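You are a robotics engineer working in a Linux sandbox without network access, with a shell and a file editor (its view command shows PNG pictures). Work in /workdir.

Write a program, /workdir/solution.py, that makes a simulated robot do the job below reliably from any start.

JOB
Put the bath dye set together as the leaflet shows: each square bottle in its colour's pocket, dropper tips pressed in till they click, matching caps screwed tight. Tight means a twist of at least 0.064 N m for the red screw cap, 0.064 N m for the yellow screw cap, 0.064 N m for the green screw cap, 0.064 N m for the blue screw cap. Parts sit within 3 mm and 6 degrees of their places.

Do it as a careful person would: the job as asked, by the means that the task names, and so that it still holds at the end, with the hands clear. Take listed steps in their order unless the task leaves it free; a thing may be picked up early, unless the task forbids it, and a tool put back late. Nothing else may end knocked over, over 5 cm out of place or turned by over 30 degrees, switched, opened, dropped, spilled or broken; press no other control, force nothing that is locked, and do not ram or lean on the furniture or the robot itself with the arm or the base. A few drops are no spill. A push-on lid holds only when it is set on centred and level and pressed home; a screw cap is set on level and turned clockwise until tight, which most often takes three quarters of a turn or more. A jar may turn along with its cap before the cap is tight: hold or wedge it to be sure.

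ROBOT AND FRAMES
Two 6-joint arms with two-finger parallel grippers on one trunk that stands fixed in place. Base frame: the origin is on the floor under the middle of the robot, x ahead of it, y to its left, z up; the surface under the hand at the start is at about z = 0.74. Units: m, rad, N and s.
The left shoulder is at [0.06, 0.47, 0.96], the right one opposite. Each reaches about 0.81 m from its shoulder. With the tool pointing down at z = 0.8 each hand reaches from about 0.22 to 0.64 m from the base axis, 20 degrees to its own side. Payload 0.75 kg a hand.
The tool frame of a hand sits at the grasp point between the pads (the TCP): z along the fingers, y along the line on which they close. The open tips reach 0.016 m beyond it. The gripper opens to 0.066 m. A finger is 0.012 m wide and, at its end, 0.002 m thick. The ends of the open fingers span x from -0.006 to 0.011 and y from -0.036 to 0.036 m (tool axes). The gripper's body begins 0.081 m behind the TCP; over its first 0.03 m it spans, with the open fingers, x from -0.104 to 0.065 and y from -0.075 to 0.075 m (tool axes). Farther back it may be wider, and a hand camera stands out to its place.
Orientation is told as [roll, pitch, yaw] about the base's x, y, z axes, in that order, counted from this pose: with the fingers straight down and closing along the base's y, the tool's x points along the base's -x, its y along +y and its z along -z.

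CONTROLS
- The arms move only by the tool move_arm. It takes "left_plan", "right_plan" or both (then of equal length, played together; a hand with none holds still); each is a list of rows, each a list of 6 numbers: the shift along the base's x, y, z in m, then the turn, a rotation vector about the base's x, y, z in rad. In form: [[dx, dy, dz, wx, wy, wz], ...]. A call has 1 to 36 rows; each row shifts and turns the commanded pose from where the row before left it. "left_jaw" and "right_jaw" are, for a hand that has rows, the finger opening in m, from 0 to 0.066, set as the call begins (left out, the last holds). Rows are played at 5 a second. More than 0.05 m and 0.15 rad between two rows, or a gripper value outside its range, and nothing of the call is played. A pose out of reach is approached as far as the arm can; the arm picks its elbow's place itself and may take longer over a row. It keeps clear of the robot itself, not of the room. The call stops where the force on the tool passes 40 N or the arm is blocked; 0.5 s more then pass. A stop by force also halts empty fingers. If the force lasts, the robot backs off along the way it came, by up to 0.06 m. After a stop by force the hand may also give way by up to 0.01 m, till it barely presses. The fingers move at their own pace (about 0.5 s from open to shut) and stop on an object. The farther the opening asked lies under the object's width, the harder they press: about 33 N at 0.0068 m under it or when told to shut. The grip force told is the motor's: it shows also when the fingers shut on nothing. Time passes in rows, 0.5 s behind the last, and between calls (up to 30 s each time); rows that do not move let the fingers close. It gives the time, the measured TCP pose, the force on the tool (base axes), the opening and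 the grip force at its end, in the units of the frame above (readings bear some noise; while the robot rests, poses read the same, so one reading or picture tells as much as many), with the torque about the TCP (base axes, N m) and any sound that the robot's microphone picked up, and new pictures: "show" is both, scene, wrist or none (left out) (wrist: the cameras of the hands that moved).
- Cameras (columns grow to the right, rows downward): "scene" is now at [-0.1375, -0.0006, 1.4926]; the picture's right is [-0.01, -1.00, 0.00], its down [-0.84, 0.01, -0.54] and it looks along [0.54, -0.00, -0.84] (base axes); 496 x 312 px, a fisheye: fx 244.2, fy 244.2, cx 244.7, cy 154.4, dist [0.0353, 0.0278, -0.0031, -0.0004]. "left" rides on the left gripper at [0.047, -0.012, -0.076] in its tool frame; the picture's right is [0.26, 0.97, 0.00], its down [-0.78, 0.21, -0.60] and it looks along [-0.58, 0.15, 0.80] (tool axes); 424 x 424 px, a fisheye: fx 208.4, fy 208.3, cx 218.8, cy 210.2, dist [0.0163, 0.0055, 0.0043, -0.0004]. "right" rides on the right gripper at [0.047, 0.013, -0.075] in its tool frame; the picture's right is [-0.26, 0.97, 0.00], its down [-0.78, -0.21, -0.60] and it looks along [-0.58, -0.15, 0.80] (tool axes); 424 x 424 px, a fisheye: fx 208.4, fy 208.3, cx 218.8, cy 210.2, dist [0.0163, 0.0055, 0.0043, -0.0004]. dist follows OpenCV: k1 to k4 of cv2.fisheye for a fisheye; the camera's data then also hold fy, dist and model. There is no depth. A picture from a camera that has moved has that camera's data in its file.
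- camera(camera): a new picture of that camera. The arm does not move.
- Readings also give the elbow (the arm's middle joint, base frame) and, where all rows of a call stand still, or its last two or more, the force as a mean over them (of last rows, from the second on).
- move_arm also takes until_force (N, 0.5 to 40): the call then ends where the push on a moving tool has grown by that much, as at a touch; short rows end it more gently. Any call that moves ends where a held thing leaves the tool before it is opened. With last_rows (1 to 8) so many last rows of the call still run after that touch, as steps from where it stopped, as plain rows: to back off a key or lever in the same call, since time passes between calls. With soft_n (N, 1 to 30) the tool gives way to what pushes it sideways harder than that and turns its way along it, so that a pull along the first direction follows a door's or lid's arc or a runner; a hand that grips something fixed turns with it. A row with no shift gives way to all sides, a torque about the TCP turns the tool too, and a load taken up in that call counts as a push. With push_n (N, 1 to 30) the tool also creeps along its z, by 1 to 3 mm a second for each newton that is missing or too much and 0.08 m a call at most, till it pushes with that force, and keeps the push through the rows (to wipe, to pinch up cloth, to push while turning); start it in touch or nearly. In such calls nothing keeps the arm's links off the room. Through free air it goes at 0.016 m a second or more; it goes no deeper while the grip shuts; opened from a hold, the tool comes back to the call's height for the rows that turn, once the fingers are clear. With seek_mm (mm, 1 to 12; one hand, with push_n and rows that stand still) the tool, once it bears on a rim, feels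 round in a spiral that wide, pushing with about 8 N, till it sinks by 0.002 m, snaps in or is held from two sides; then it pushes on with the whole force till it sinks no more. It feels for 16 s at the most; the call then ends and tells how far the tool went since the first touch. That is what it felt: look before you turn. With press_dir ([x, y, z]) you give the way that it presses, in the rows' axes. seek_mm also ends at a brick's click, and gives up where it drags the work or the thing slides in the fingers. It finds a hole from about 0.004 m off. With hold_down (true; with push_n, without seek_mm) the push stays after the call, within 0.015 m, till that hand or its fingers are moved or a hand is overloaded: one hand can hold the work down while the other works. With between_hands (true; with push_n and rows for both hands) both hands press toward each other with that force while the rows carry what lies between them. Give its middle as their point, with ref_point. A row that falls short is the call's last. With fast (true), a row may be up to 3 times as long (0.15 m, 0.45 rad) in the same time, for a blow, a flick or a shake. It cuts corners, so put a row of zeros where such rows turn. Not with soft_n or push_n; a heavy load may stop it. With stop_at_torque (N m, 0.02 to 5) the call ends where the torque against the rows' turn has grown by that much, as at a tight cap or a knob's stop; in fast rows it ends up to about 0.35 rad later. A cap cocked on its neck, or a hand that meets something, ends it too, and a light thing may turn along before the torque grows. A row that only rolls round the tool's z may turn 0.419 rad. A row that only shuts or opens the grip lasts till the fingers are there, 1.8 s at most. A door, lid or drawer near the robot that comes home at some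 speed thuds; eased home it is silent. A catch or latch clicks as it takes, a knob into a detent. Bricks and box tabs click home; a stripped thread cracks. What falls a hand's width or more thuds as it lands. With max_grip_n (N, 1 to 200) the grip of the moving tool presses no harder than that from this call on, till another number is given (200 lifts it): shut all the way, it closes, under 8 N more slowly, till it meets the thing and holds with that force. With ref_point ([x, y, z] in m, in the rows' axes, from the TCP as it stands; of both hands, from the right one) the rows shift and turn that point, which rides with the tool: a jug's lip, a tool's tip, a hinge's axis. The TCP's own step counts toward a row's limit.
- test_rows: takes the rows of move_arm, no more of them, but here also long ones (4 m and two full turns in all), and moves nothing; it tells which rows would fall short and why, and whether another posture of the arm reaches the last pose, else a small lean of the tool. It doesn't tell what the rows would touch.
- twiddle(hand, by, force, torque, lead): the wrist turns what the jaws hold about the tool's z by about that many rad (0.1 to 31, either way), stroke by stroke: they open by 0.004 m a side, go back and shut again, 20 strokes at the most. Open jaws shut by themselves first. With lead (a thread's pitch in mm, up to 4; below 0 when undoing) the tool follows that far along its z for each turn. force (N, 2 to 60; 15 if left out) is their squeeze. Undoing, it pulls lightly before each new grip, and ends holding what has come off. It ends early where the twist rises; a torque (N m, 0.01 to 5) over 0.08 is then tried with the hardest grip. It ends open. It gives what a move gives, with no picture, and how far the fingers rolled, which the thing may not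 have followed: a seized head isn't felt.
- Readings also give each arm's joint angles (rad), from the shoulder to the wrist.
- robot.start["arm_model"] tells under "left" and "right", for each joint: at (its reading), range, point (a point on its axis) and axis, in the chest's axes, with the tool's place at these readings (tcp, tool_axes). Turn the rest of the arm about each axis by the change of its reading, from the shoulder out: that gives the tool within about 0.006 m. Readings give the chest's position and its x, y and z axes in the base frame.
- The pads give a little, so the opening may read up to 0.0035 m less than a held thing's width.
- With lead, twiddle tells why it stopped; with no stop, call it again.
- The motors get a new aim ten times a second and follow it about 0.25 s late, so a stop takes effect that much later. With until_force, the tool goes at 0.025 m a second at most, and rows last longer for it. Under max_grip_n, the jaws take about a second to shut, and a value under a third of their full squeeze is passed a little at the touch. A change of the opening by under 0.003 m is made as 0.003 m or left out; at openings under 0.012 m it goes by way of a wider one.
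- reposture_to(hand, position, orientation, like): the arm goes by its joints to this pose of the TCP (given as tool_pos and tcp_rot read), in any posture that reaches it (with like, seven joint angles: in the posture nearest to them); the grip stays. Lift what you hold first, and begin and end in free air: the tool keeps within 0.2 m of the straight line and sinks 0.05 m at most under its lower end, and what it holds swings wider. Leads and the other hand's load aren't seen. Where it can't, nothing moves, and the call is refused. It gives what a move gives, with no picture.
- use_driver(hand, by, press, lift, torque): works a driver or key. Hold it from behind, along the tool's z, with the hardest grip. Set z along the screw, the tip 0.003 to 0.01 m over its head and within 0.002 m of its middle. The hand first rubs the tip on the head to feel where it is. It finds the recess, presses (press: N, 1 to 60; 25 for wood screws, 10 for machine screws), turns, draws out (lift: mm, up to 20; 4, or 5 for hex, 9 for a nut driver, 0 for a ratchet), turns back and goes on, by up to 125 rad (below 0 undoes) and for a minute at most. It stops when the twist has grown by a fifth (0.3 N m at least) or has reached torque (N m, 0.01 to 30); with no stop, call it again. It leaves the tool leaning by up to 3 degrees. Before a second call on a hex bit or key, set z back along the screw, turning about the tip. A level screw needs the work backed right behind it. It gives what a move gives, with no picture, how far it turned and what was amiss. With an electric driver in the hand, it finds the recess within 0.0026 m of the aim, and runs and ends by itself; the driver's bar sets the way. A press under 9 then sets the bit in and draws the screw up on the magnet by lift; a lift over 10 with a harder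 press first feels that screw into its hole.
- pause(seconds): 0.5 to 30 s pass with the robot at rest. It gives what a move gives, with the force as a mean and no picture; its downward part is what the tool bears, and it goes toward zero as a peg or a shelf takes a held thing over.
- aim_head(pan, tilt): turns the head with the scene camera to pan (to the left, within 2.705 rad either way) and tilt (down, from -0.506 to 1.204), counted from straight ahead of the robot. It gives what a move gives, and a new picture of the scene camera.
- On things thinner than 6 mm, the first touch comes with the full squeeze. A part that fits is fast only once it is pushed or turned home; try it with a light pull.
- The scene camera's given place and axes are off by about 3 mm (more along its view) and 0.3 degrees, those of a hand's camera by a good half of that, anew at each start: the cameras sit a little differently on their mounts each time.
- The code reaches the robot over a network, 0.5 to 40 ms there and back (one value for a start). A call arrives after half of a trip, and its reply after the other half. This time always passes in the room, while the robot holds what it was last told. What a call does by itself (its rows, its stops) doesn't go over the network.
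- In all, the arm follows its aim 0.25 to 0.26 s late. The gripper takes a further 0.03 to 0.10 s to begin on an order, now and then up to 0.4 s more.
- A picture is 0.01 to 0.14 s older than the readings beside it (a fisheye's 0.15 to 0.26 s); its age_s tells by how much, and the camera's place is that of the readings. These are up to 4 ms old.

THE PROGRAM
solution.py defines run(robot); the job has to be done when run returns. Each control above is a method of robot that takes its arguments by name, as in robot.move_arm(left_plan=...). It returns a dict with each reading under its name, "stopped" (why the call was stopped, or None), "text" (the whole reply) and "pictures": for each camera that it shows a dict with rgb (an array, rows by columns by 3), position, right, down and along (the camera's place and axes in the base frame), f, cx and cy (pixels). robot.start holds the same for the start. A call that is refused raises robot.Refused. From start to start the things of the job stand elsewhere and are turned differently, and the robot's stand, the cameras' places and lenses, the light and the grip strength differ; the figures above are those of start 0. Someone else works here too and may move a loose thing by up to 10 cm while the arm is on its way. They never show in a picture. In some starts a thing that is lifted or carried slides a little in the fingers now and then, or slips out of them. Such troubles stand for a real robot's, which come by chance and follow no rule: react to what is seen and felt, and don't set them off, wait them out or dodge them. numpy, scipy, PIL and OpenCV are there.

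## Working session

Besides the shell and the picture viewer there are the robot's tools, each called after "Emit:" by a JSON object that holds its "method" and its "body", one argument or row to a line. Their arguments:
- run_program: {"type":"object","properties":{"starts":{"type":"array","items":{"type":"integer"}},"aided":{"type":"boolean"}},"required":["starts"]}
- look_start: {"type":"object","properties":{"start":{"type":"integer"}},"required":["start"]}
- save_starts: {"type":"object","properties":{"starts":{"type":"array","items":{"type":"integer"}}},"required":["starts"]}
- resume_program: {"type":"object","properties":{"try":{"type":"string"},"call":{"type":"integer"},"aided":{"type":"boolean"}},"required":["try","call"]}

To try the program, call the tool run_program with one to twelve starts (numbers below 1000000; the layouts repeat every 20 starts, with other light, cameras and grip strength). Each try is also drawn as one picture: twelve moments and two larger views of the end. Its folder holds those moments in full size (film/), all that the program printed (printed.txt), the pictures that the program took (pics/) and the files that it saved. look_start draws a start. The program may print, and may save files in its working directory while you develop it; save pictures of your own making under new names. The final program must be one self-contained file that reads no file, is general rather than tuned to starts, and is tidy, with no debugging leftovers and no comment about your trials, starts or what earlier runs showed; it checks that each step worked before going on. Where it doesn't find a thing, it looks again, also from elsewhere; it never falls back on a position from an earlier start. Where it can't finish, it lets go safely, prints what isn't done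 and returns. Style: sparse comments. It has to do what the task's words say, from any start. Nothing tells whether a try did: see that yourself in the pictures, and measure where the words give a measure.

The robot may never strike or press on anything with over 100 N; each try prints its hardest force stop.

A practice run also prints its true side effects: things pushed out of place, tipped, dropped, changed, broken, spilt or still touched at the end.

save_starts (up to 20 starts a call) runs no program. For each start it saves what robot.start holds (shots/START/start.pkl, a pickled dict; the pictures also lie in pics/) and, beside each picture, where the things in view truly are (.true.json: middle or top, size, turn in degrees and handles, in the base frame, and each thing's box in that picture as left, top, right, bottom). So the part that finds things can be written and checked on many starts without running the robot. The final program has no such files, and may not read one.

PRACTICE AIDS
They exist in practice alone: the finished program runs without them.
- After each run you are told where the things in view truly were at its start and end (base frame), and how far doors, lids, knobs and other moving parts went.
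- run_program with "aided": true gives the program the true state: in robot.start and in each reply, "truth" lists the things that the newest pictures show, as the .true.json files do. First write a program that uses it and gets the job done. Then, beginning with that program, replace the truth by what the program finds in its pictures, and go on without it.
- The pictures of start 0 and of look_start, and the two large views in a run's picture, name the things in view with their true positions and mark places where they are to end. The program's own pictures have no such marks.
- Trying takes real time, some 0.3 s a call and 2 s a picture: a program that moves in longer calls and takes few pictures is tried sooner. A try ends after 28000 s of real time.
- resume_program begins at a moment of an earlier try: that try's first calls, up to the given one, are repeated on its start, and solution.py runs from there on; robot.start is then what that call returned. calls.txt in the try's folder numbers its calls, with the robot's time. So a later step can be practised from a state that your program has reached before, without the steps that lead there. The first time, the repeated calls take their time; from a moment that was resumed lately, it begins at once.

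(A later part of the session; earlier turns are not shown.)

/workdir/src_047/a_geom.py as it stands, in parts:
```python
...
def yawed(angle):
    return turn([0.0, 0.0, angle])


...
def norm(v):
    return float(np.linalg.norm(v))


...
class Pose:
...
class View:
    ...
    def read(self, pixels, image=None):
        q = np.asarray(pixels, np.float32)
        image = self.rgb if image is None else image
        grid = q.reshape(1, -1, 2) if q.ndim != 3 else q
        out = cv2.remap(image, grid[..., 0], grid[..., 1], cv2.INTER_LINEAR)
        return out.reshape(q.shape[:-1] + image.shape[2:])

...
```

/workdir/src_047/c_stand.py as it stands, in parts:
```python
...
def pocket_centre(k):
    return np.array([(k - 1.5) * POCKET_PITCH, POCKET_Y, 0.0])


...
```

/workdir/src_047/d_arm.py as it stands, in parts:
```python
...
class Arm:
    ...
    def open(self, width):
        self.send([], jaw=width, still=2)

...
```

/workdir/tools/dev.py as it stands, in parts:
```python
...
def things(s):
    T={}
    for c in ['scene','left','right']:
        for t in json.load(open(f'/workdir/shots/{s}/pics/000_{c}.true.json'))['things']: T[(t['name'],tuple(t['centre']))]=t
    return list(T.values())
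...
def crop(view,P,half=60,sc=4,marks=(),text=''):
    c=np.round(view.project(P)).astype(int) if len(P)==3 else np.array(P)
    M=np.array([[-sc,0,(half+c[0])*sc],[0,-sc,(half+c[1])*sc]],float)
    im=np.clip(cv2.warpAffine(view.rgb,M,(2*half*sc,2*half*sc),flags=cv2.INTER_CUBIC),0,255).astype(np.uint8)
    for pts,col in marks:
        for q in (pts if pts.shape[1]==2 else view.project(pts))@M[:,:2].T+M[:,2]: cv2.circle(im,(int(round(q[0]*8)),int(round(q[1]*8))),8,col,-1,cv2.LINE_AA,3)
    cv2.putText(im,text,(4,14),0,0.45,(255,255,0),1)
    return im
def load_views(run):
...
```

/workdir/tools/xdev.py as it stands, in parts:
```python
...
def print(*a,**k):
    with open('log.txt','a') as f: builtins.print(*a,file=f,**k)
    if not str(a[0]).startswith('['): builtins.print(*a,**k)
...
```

View /workdir/runs/047_start4003/film.png

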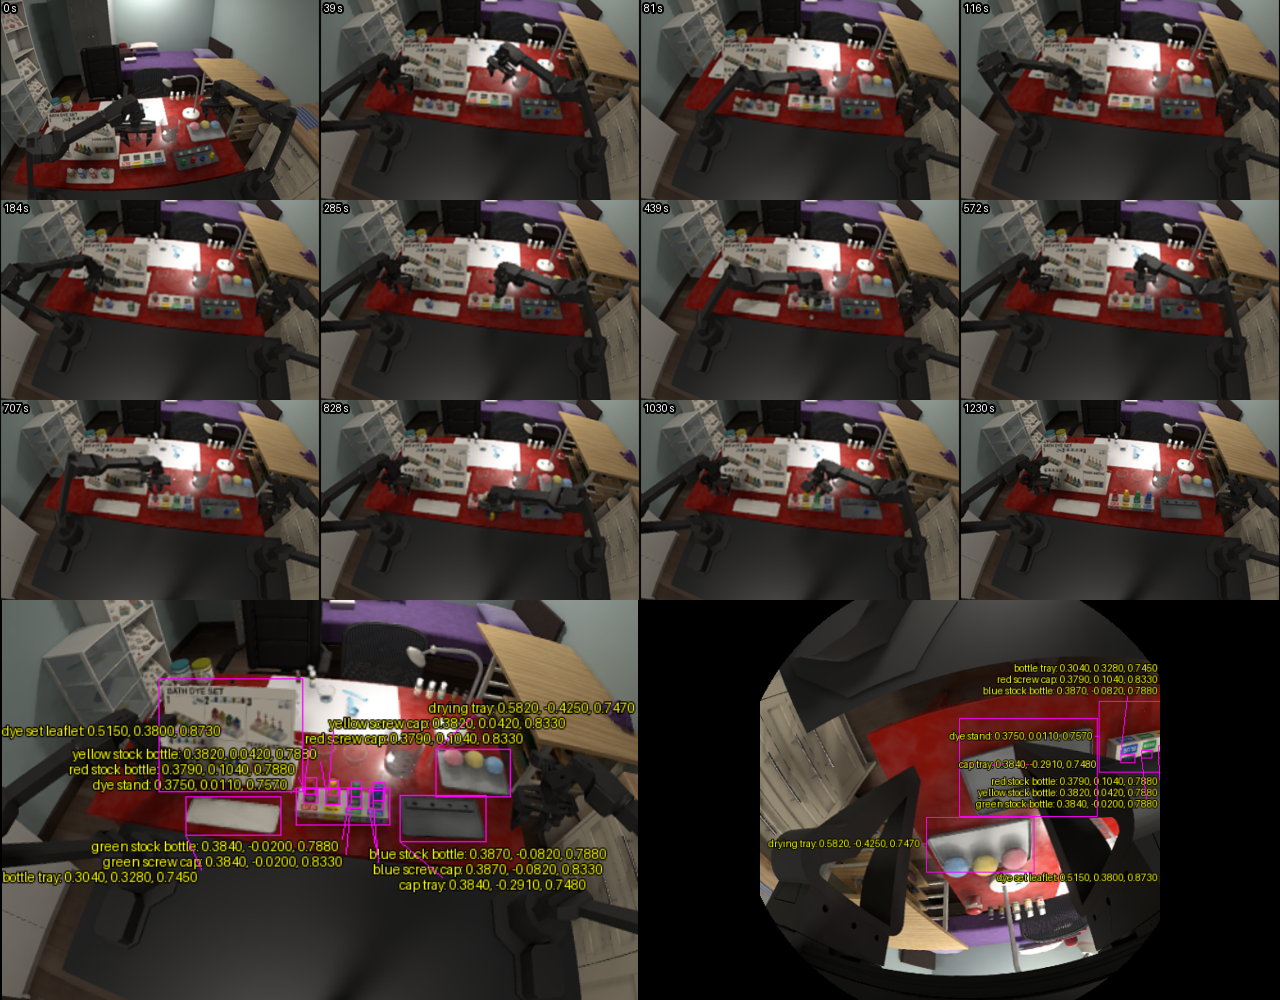

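```bash
cd /workdir && cat > /tmp/v.py <<'E'
exec(open('/workdir/tools/dev.py').read())
from PIL import Image, ImageDraw
T={4000:((.379,.127,-88),[(.384,.22,-1),(.386,.158,-91),(.388,.096,-1),(.39,.034,-1)]),
4001:((.432,.125,-92),[(.443,.217,178),(.441,.156,-92),(.439,.094,-2),(.437,.032,178)]),
4002:((.337,-.031,-89),[(.344,.062,-2),(.345,0,-92),(.346,-.062,-2),(.346,-.124,179)]),
4005:((.463,.014,-99),[(.483,.104,-9),(.475,.043,-98),(.465,-.017,-9),(.456,-.079,-9)]),
4008:((.329,.125,-88),[(.334,.219,-91),(.336,.157,180),(.338,.095,0),(.341,.033,-179)]),
4010:((.322,.069,-89),[(.329,.162,-92),(.33,.1,178),(.331,.038,-2),(.331,-.024,178)]),
4015:((.434,.028,-93),[(.447,.12,177),(.444,.058,-93),(.44,-.003,-4),(.436,-.065,177)]),
4019:((.474,.074,-97),[(.492,.164,173),(.485,.103,-95),(.478,.042,172),(.47,-.019,-7)]),
4003:((.375,.011,-88),[(.379,.104,-1),(.382,.042,-90),(.384,-.02,180),(.387,-.082,180)]),
4007:((.331,-.03,-94),[(.345,.062,173),(.341,0,-6),(.337,-.062,-6),(.333,-.123,-7)]),
4011:((.333,.166,-89),[(.339,.259,88),(.34,.197,-90),(.341,.135,-2),(.342,.073,178)]),
4013:((.507,.018,-94),[(.521,.109,-4),(.517,.048,-92),(.512,-.013,176),(.507,-.075,176)])}
for s,(st,B) in T.items():
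    P=Pose([st[0],st[1],0],yawed(np.radians(st[2])))
    print(s,'mm',np.array([norm(P(pocket_centre(k))[:2]-b[:2])*1e3 for k,b in enumerate(B)]),'deg',[abs((b[2]-st[2]+45)%90-45) for b in B])
o=Image.new('RGB',(4*420,3*260))
for i,s in enumerate(T):
    f=sorted(glob.glob(f'/workdir/runs/047_start{s}/film/*.png'))[-1]; m=Image.open(f); W,H=m.size
    m=m.crop((int(W*.2),int(H*.2),int(W*.8),int(H*.8))).resize((420,260),Image.LANCZOS); ImageDraw.Draw(m).text((4,4),str(s),fill='yellow'); o.paste(m,(420*(i%4),260*(i//4)))
o.save('/tmp/ends.png')
E
python /tmp/v.py; for s in 4000 4002 4008 4010 4015 4003; do echo $s $(ls runs/047_start$s/pics/*.png | wc -l); done; sed -n 1,3p runs/047_start4002/calls.txt
```

```text
4000 mm [0.78 0.63 0.51 0.41] deg [3, 3, 3, 3]
4001 mm [0.73 0.51 0.63 0.78] deg [0, 0, 0, 0]
4002 mm [1.13 1.05 0.97 0.19] deg [3, 3, 3, 2]
4005 mm [2.07 0.51 0.97 0.14] deg [0, 1, 0, 0]
4008 mm [1.09 0.96 0.83 1.43] deg [3, 2, 2, 1]
4010 mm [1.13 1.05 0.97 0.19] deg [3, 3, 3, 3]
4015 mm [0.8  1.05 0.37 0.68] deg [0, 0, 1, 0]
4019 mm [1.6  0.88 0.46 0.25] deg [0, 2, 1, 0]
4003 mm [0.32 0.63 0.51 1.3 ] deg [3, 2, 2, 2]
4007 mm [0.25 0.54 0.88 1.05] deg [3, 2, 2, 3]
4011 mm [0.17 0.13 0.14 0.19] deg [3, 1, 3, 3]
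4013 mm [1.25 0.54 0.55 1.04] deg [0, 2, 0, 0]
4000 91
4002 85
4008 97
4010 94
4015 95
4003 95
1 2.6 s reposture_to
2 4.1 s reposture_to
3 5.2 s aim_head
```

View /tmp/ends.png

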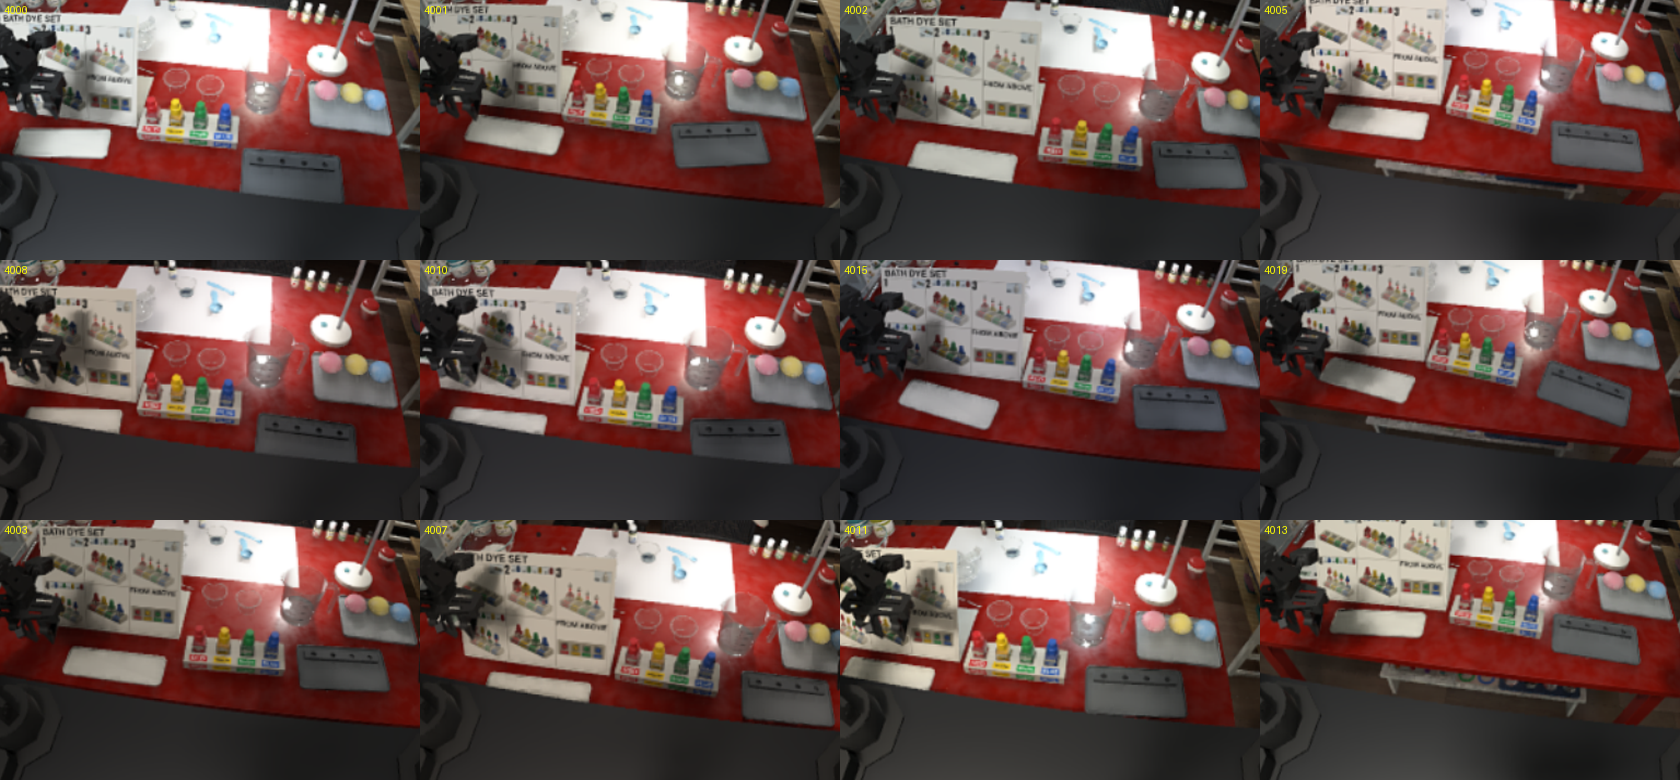

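```bash
cd /workdir && python - <<'E'
exec(open('/workdir/tools/dev.py').read())
print([(t['name'],t['centre'],t.get('yaw')) for t in things(7) if 'leaflet' in t['name']])
for d in sorted(glob.glob('/workdir/runs/04[0-9]_start*')):
    s=int(d.split('start')[1])
    if s%20==7 and os.path.exists(d+'/views.seq'):
        V,_=load_views(d.split('/')[-1])
        L=[(getattr(v,'call',None),tuple(t['centre']),t['yaw']) for v in V for t in (getattr(v,'truth',None) or []) if 'leaflet' in t['name']]
        out=[l for i,l in enumerate(L) if i==0 or l[1]!=L[i-1][1]]
        print(d,out)
E
ls runs/047_start4007/film runs/047_start4007/pics/*scene.png; grep -c . runs/047_start4007/calls.txt; sed -n '/^class Leaflet/,/^def find_stand/p' src/*.py | head -80
```

```text
[]
/workdir/runs/042_start7 [(None, (0.399, 0.329, 0.873), -89.0), (144, (0.504, 0.328, 0.873), -71.0), (155, (0.541, 0.355, 0.873), -83.0), (249, (0.542, 0.355, 0.873), -83.0)]
/workdir/runs/043_start207 [(None, (0.399, 0.329, 0.873), -89.0)]
runs/047_start4007/pics/000_scene.png
runs/047_start4007/pics/003_scene.png
runs/047_start4007/pics/005_scene.png
runs/047_start4007/pics/026_scene.png
runs/047_start4007/pics/047_scene.png

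runs/047_start4007/film:
00_0s.png
01_29s.png
02_72s.png
03_110s.png
04_177s.png
05_244s.png
06_387s.png
07_530s.png
08_653s.png
09_767s.png
10_955s.png
11_1100s.png
881
class Leaflet:
    """The standing leaflet. Its frame lies at the right end of its foot, x toward its back and y along it."""
    width, height, lean, pose = 0.42, 0.265, 0.555, None

    def face(self, y, z):
        return np.stack(np.broadcast_arrays(self.lean * np.array(z), y, z), -1)

    def edges(self, _):
        foot, ridge = self.face((0, 0.2), 0), self.face((0, 0.2), self.height)
        return joined([line(*foot, (-1, 0, 0), 0, spacing=0.008), line(*ridge, UP, 0, spacing=0.008),
                       line(foot[0], ridge[0], (0, -1, 0), 0, spacing=0.008), line(foot[0], (0.19, 0, 0), (0, -1, 0), 0, spacing=0.006)])

    def patches(self, _):
        return {"white": self.face(0.008, np.linspace(0.01, 0.25, 7)), "dim": self.face(np.linspace(0.03, 0.12, 7), 0.06),
                "red": np.array([(-0.012, y, 0) for y in (-0.01, 0.01, 0.03, 0.05)])}

    def looks(self, _):
        return self.patches, self.edges

    def screens(self, point):
        """Whether a hand would have to pass over it to get to the point."""
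        x, y, _ = self.pose.inv()(point)
        return x > 0.04 and y > -0.05

    def clearance(self, points):
        x, y, z = self.pose.inv()(points).T
        face = (self.lean * z - x) / np.hypot(1, self.lean)
        return np.max([face, x - 0.2, -y, y - self.width, z - self.height], 0).min()


def find_leaflet(view):
    """The leaflet in a picture of the whole table; None where it isn't seen."""
    leaflet, middle = Leaflet(), Pose((0.45, 0.25, TABLE))
    shifts = level_grid((0, 0, 0), (0.25, 0.4), 0.004).reshape(-1, 3)
    score = rate(view, leaflet, middle, shifts)
    if score.max() < 0.55:
        return None
    known = information([0.005, 0.005, 1e-4, 1e-3, 1e-3, 0.05])
    leaflet.pose = fit_edges(view, leaflet.edges, middle.moved(shifts[np.argmax(score)]), known, (2, 1.5)).pose
    return leaflet


def part_clearance(part, pose, points):
    x, y, z = pose.inv()(points).T
    return np.max([np.hypot(x, y) - part.radius, z - part.top, part.bottom - z], 0)


def stand_clearance(stand, points):
    x, y, z = stand.inv()(points).T
    return np.max([np.abs(x) - 0.13, np.abs(y) - 0.042, z], 0)


def bare_table(view, grid):
    """Which points of a raster on the table show its red top, or can't be seen."""
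    return (view.sample(grid, view.likeness["red"]) > 0.5) | (view.sample(grid, view.free) < 0.5)


CRUISE = 0.9
REACH, ROOM, CLUTTER_HEIGHT = 0.578, 0.01, 0.05
HEAD_AIMS = ((0.15, 0.95), (-0.3, 0.95), (0.55, 0.95), (0.15, 0.7))
STUDY = ((0.15, 0.0), (0.12, 0.5), (0.12, -0.7), (0.095, 0.0), (0.13, 0.25), (0.11, -0.35), (0.14, -0.15))


class Workplace:
    """The arms, and what they know of the things round them."""

    def __init__(self, robot):
        self.robot = robot
        self.arms = [Arm(robot, "left"), Arm(robot, "right")]
        self.parts = [sort(colour) for sort in (Bottle, Tip, Cap) for colour in COLOURS]
        self.fitted, self.tight, self.off_centre, self.head_shift = [], [], np.zeros((4, 3)), np.zeros(3)
        self.head = self.scene = self.stand = self.first_stand = self.stand_home = self.leaflet = None
        self.setbacks, self.righting = 0, {}

    def socket(self, part, height, yaw=0.0):
        return self.stand @ Pose(pocket_centre(part.pocket) + self.off_centre[part.pocket] + height * UP, yawed(yaw))

    def nearest(self, point):
        return min(self.arms, key=lambda arm: arm.distance(point))
```

```bash
cd /workdir && python - <<'E'
from PIL import Image, ImageDraw
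import glob
F=sorted(glob.glob('runs/047_start4007/film/*.png'))
o=Image.new('RGB',(4*440,3*400))
for i,f in enumerate(F):
    m=Image.open(f); W,H=m.size
    m=m.crop((int(W*.15),int(H*.15),int(W*.55),int(H*.73))).resize((440,400),Image.LANCZOS); ImageDraw.Draw(m).text((4,4),f.split('/')[-1],fill='yellow'); o.paste(m,(440*(i%4),400*(i//4)))
o.save('/tmp/f.png')
E
```

```text
(no output)
```

View /tmp/f.png

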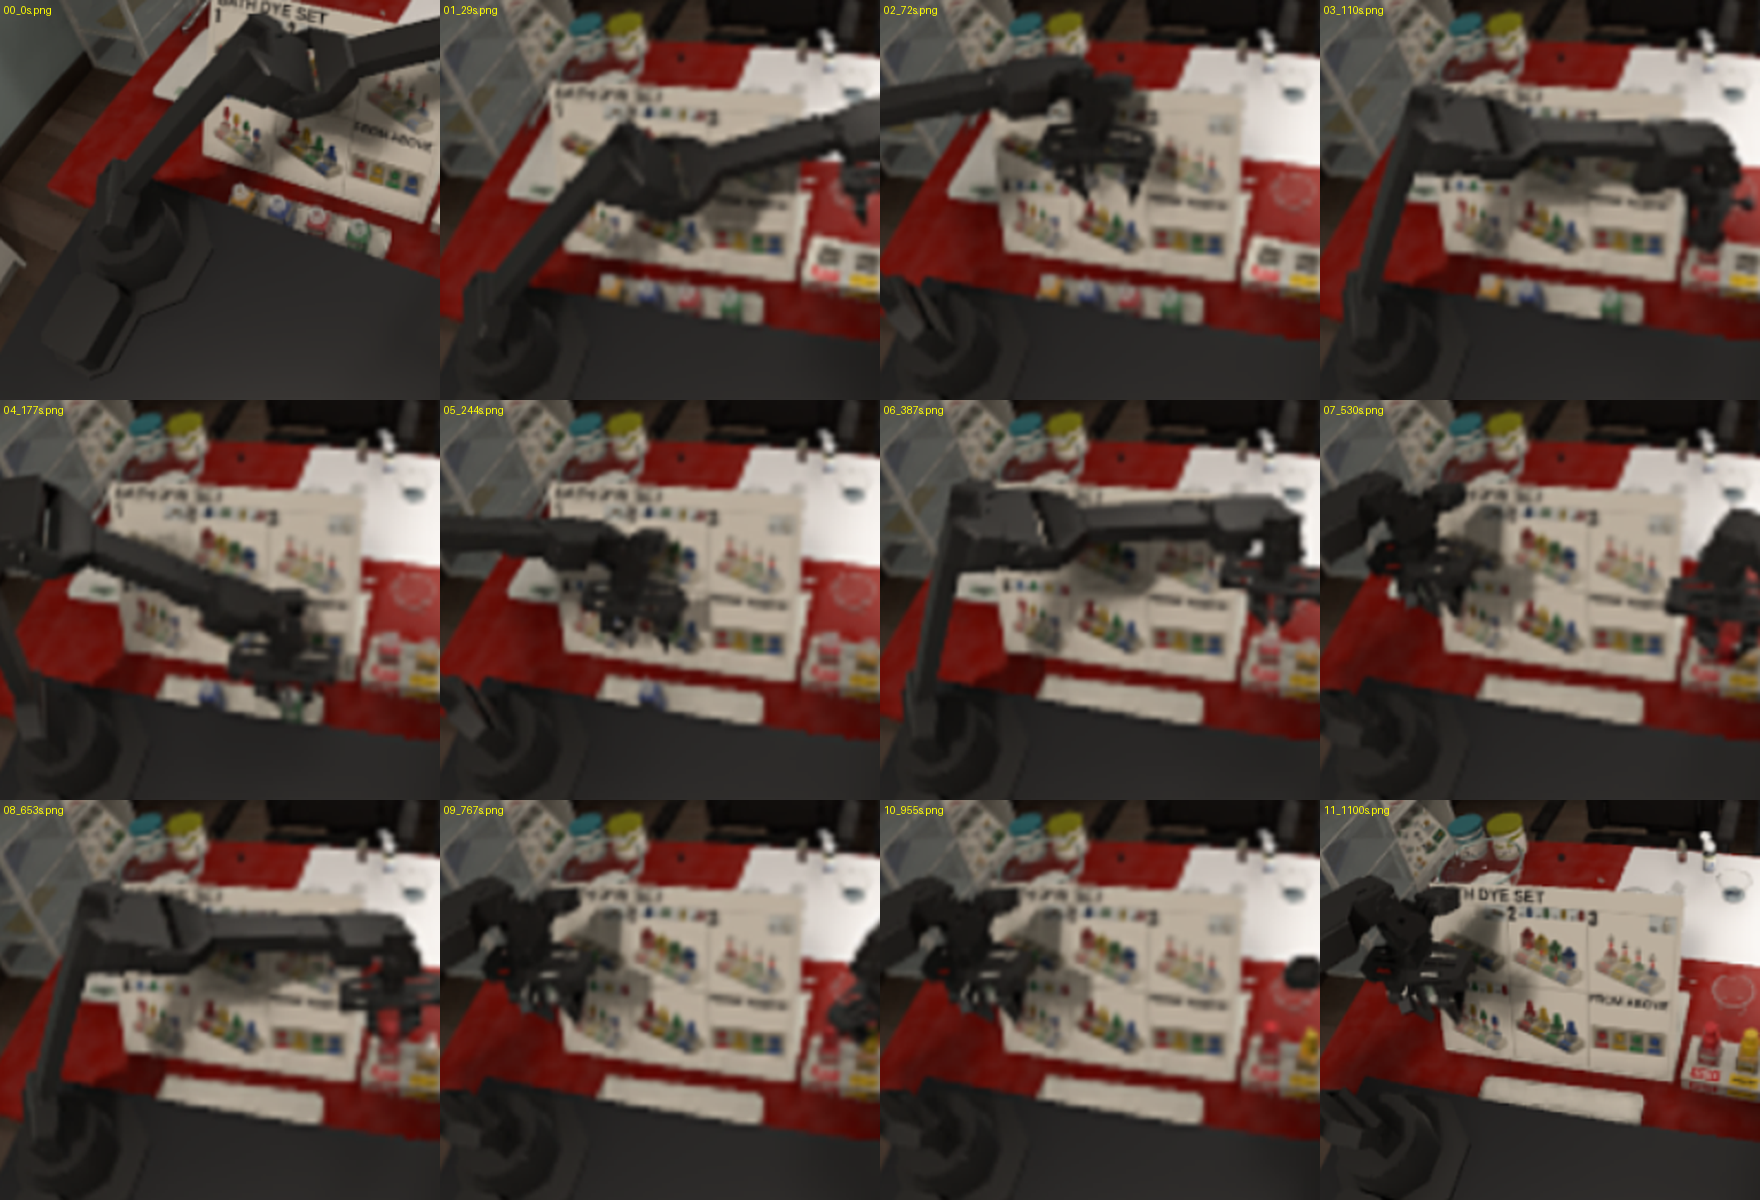

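```bash
cd /workdir && cat > /tmp/w.py <<'E'
import glob,json,numpy as np
from PIL import Image, ImageDraw
rows=[]
for s in (4000,4002,4008,4010,4015,4003):
    d=f'runs/047_start{s}'
    calls=[l.split() for l in open(d+'/calls.txt')]
    # a retry shows as a long computing gap after a picture
    t=[float(c[1]) for c in calls]; name=[c[3] for c in calls]
    cams=[i for i,n in enumerate(name) if n=='camera']
    pics=sorted(glob.glob(d+'/pics/*.png'),key=lambda f:int(f.split('/')[-1].split('_')[0]))
    hand=[f for f in pics if 'scene' not in f and not f.split('/')[-1].startswith('000')]
    gaps=sorted([(t[i+1]-t[i],k) for k,i in enumerate(cams) if i+1<len(t) and t[i]>450],reverse=True)[:3]
    print(s,len(cams),len(hand),[(round(g,1),k,t[cams[k]]) for g,k in gaps])
    k=gaps[0][1]; rows.append((s,hand[k-1:k+3]))
o=Image.new('RGB',(4*300*2,3*300))
for i,(s,F) in enumerate(rows):
    for j,f in enumerate(F):
        m=Image.open(f).resize((300,300),Image.LANCZOS); ImageDraw.Draw(m).text((4,4),f'{s} '+f.split('/')[-1],fill='yellow'); o.paste(m,(1200*(i%2)+300*j,300*(i//2)))
o.save('/tmp/g.png')
E
python /tmp/w.py
```

```text
4000 87 84 [(3.4, 78, 1071.4), (3.3, 64, 763.4), (2.6, 50, 520.5)]
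4002 81 78 [(3.7, 64, 712.6), (2.6, 49, 481.2), (2.4, 60, 591.8)]
4008 93 90 [(3.4, 87, 1209.3), (3.0, 75, 977.3), (2.6, 67, 796.7)]
4010 90 87 [(4.0, 75, 938.2), (3.6, 83, 1113.9), (3.0, 67, 773.2)]
4015 91 85 [(7.3, 87, 1175.9), (6.3, 81, 1054.5), (3.8, 76, 932.0)]
4003 91 87 [(4.8, 85, 1099.4), (3.8, 80, 963.6), (3.6, 72, 791.9)]
```

View /tmp/g.png

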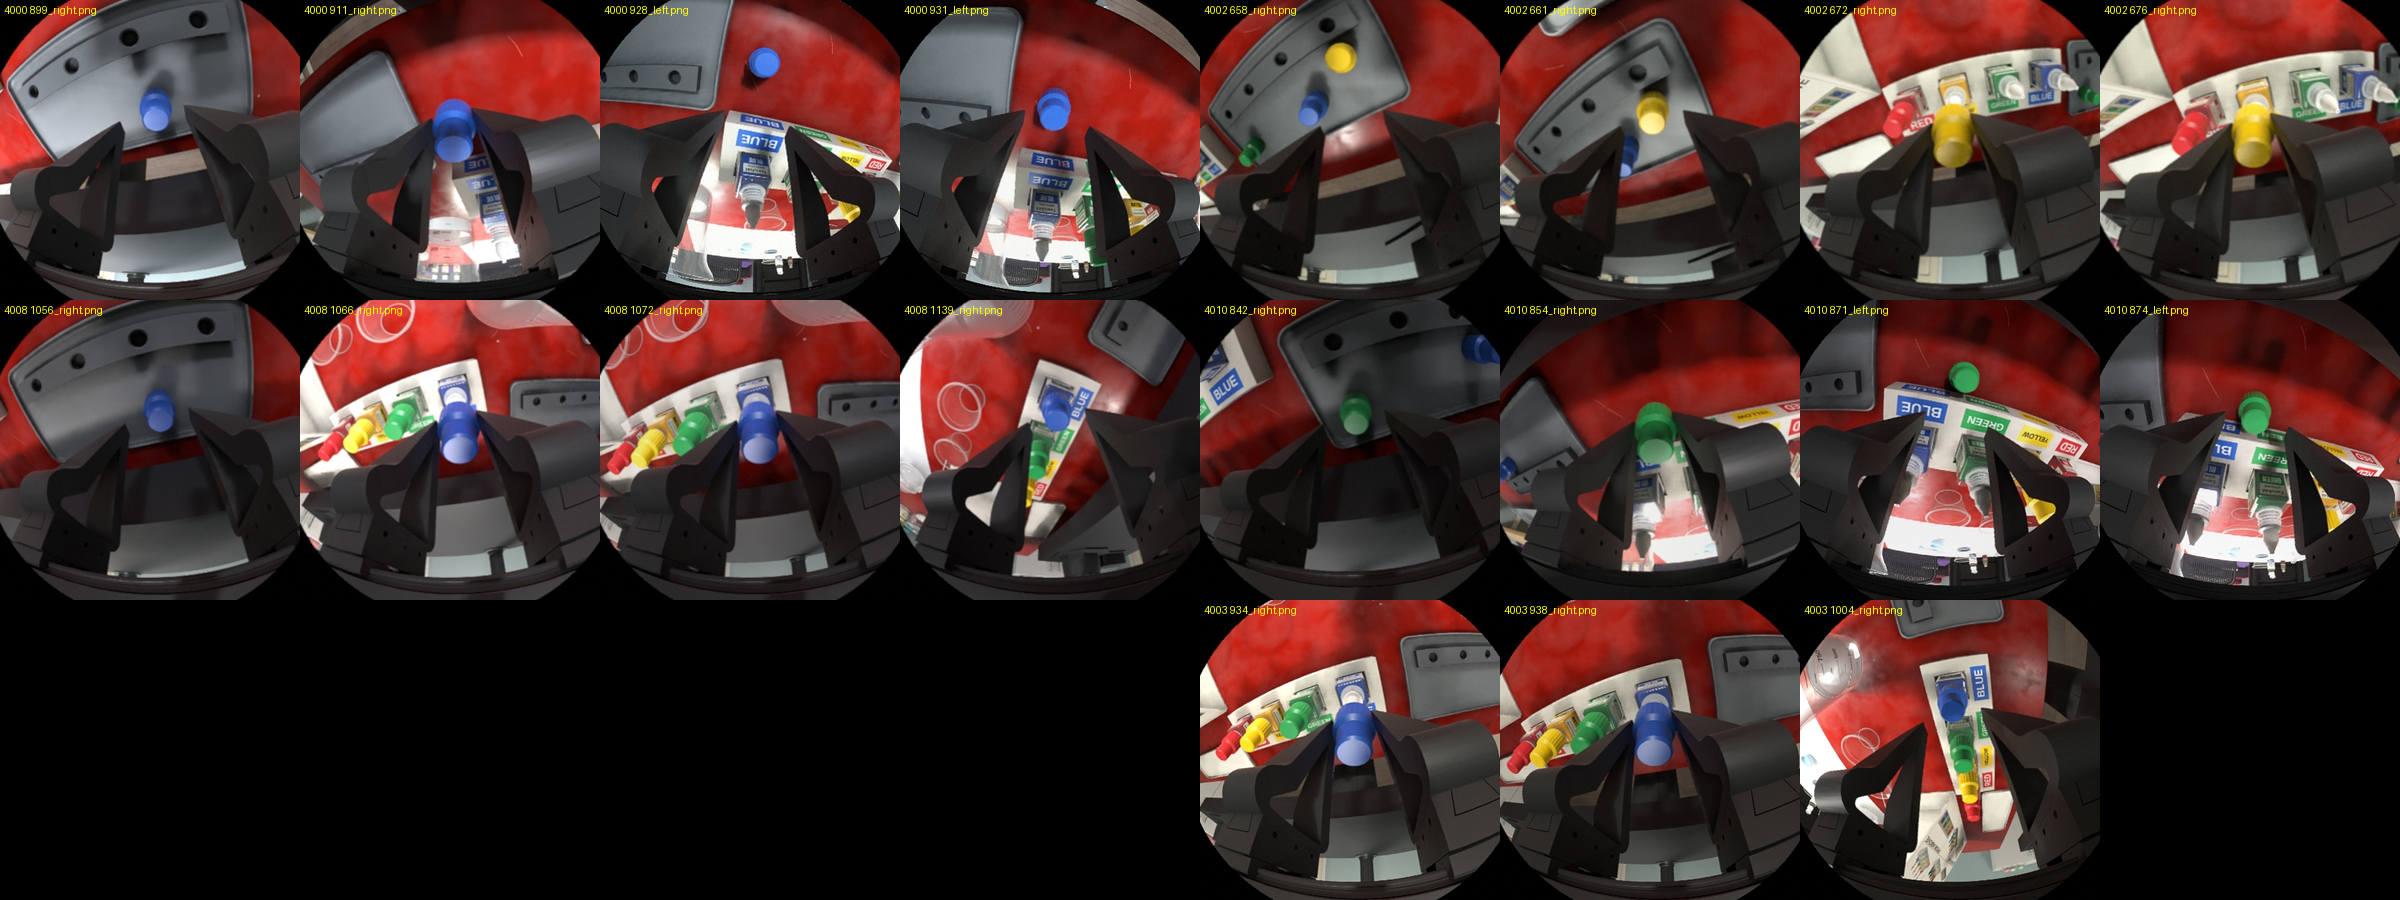

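```bash
cd /workdir && cat > /tmp/w.py <<'E'
import glob,json,numpy as np
from PIL import Image, ImageDraw
o=Image.new('RGB',(8*250,6*250))
for i,s in enumerate((4000,4002,4008,4010,4015,4003)):
    d=f'runs/047_start{s}'
    pics=sorted(glob.glob(d+'/pics/*.png'),key=lambda f:int(f.split('/')[-1].split('_')[0]))
    pics=[f for f in pics if 'scene' not in f]
    n=[int(f.split('/')[-1].split('_')[0]) for f in pics]
    print(s,[f.split('/')[-1][:-4].replace('_right','R').replace('_left','L') for f in pics if int(f.split('/')[-1].split('_')[0])>480])
E
python /tmp/w.py
```

```text
4000 ['487R', '503L', '506L', '517L', '522L', '548R', '551R', '562R', '578L', '581L', '592L', '596L', '662L', '670R', '679R', '683R', '694R', '710L', '713L', '725L', '729L', '798L', '804L', '808L', '820L', '825L', '887L', '896R', '899R', '911R', '928L', '931L', '943L', '947L', '1015L']
4002 ['494R', '497R', '508R', '511R', '530R', '533R', '544R', '561L', '564L', '574L', '578L', '644L', '650R', '658R', '661R', '672R', '676R', '746R', '751R', '754R', '765R', '769R', '828R', '833R', '837R', '847R', '852R', '920R']
4008 ['483R', '486R', '498R', '517L', '520L', '531L', '534L', '557R', '560R', '570R', '575R', '598R', '601R', '614R', '630L', '633L', '645L', '649L', '715L', '726R', '729R', '740R', '758L', '762L', '773L', '777L', '844L', '855R', '858R', '870R', '887L', '917L', '921L', '940L', '955L', '959L', '969L', '973L', '1042L', '1052R', '1056R', '1066R', '1072R', '1139R']
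4010 ['482R', '494R', '510L', '513L', '525L', '528L', '547R', '551R', '563R', '567R', '588R', '591R', '602R', '620L', '624L', '636L', '640L', '706L', '713R', '718R', '729R', '746L', '750L', '761L', '765L', '829L', '839R', '842R', '854R', '871L', '874L', '885L', '889L', '956L', '965R', '975R', '980R', '990R', '994R', '1053R']
4015 ['482R', '485R', '503R', '506R', '516R', '519R', '538R', '541R', '554R', '571L', '574L', '585L', '590L', '651L', '656R', '664R', '667R', '678R', '695L', '698L', '708L', '712L', '771L', '777R', '780R', '790R', '795R', '852R', '856R', '859R', '870R', '874R', '933R', '939L', '942L']
4003 ['486L', '489L', '511R', '514R', '525R', '528R', '544R', '547R', '558R', '561R', '577R', '587R', '591R', '603R', '620L', '623L', '634L', '638L', '700L', '705R', '709R', '720R', '736L', '739L', '749L', '754L', '823L', '831R', '834R', '845R', '849R', '917R', '921R', '924R', '934R', '938R', '1004R']
```

```bash
cd /workdir && cat > /tmp/w.py <<'E'
from PIL import Image, ImageDraw
S={4000:['551R','670R','679R'],4002:['533R','650R','658R'],4008:['887L','917L','921L'],4010:['842R','965R','975R'],4015:['541R','656R','664R'],4003:['561R','577R','587R']}
o=Image.new('RGB',(6*300,3*300))
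for i,(s,F) in enumerate(S.items()):
    for j,n in enumerate(F):
        m=Image.open(f"runs/047_start{s}/pics/{n[:-1]}_{'right' if n[-1]=='R' else 'left'}.png").resize((300,300),Image.LANCZOS); ImageDraw.Draw(m).text((4,4),f'{s} {n}',fill='yellow'); o.paste(m,(900*(i%2)+300*j,300*(i//2)))
o.save('/tmp/g.png')
E
python /tmp/w.py
```

```text
(no output)
```

View /tmp/g.png

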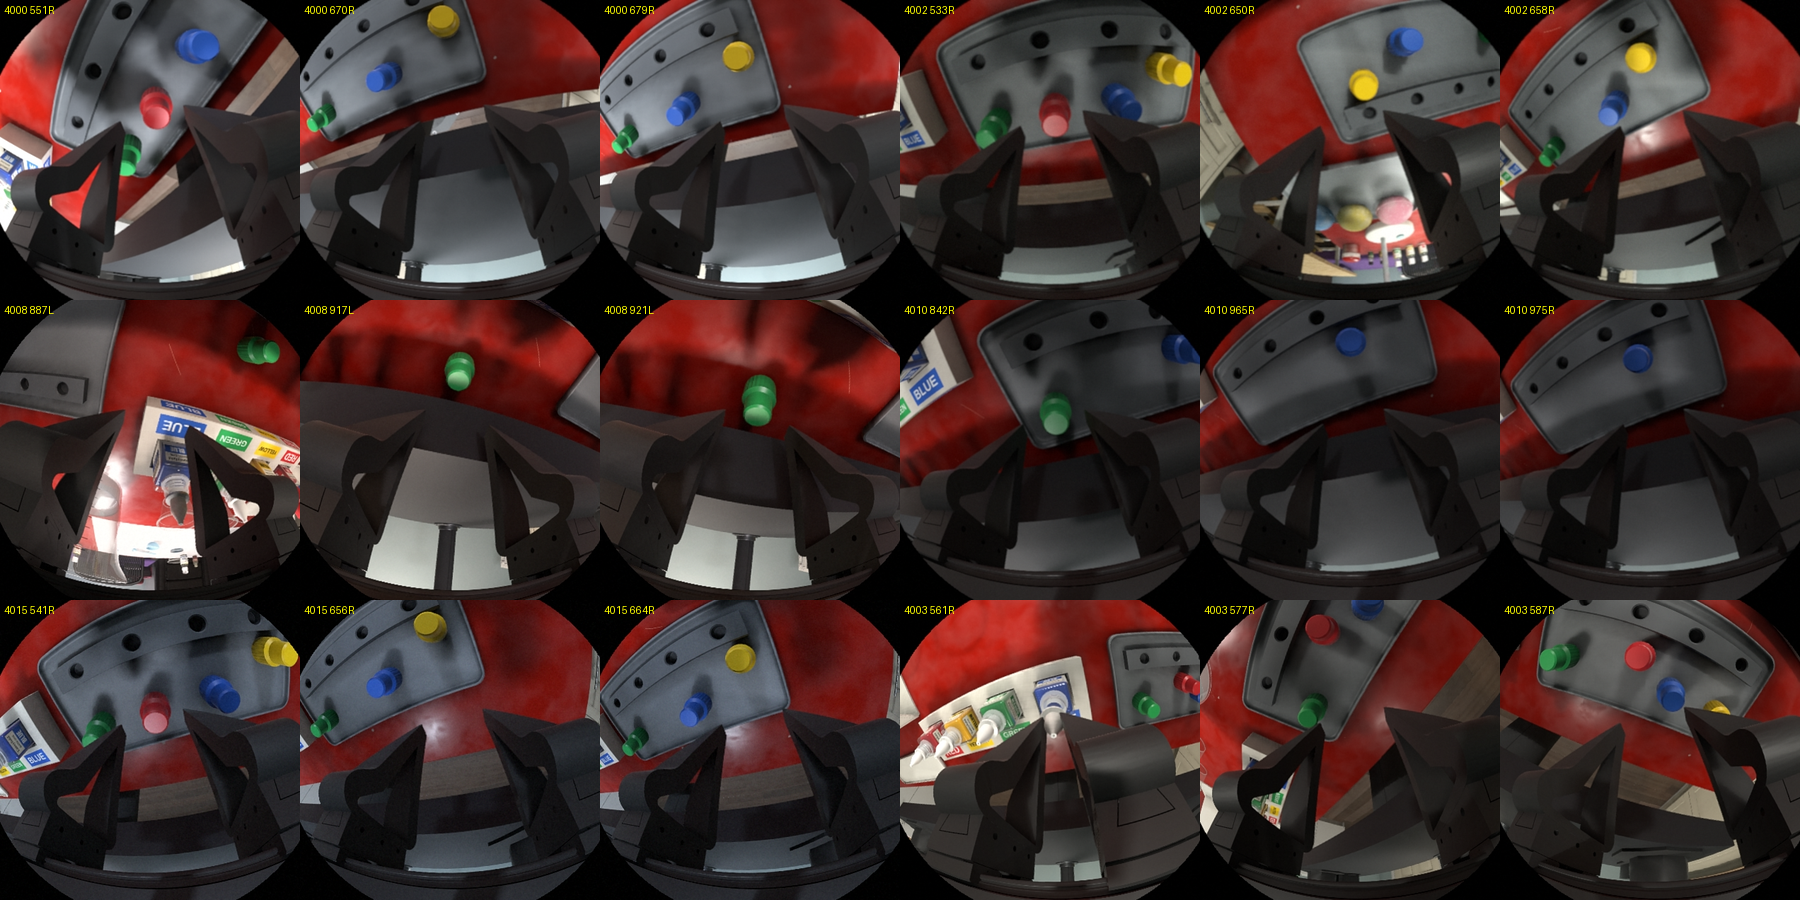

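```bash
cd /workdir && cmp solution.py runs/047_start4013/solution.py && echo "solution.py is the tried build" && grep -n "#" solution.py | cut -c1-140; grep -n "^import\|^from" solution.py; grep -ci "truth\|pickle\|aided\|debug" solution.py
```

```text
solution.py is the tried build
12:HUES = {"red": (355, 24, 0.33), "yellow": (45, 22, 0.3), "green": (135, 45, 0.2), "blue": (228, 38, 0.17)}  # hue, width, saturation
290:FINGER_SECTIONS = np.array([  # z, x from, x to, y from, y to, in mm from the middle of the pad's plane
1219:TIGHT = 0.11  # N m at the wrist: the 0.064 asked for, the joint's friction and a margin
2:import itertools
3:from functools import cached_property
5:import cv2
6:import numpy as np
7:from scipy.spatial.transform import Rotation
0
```

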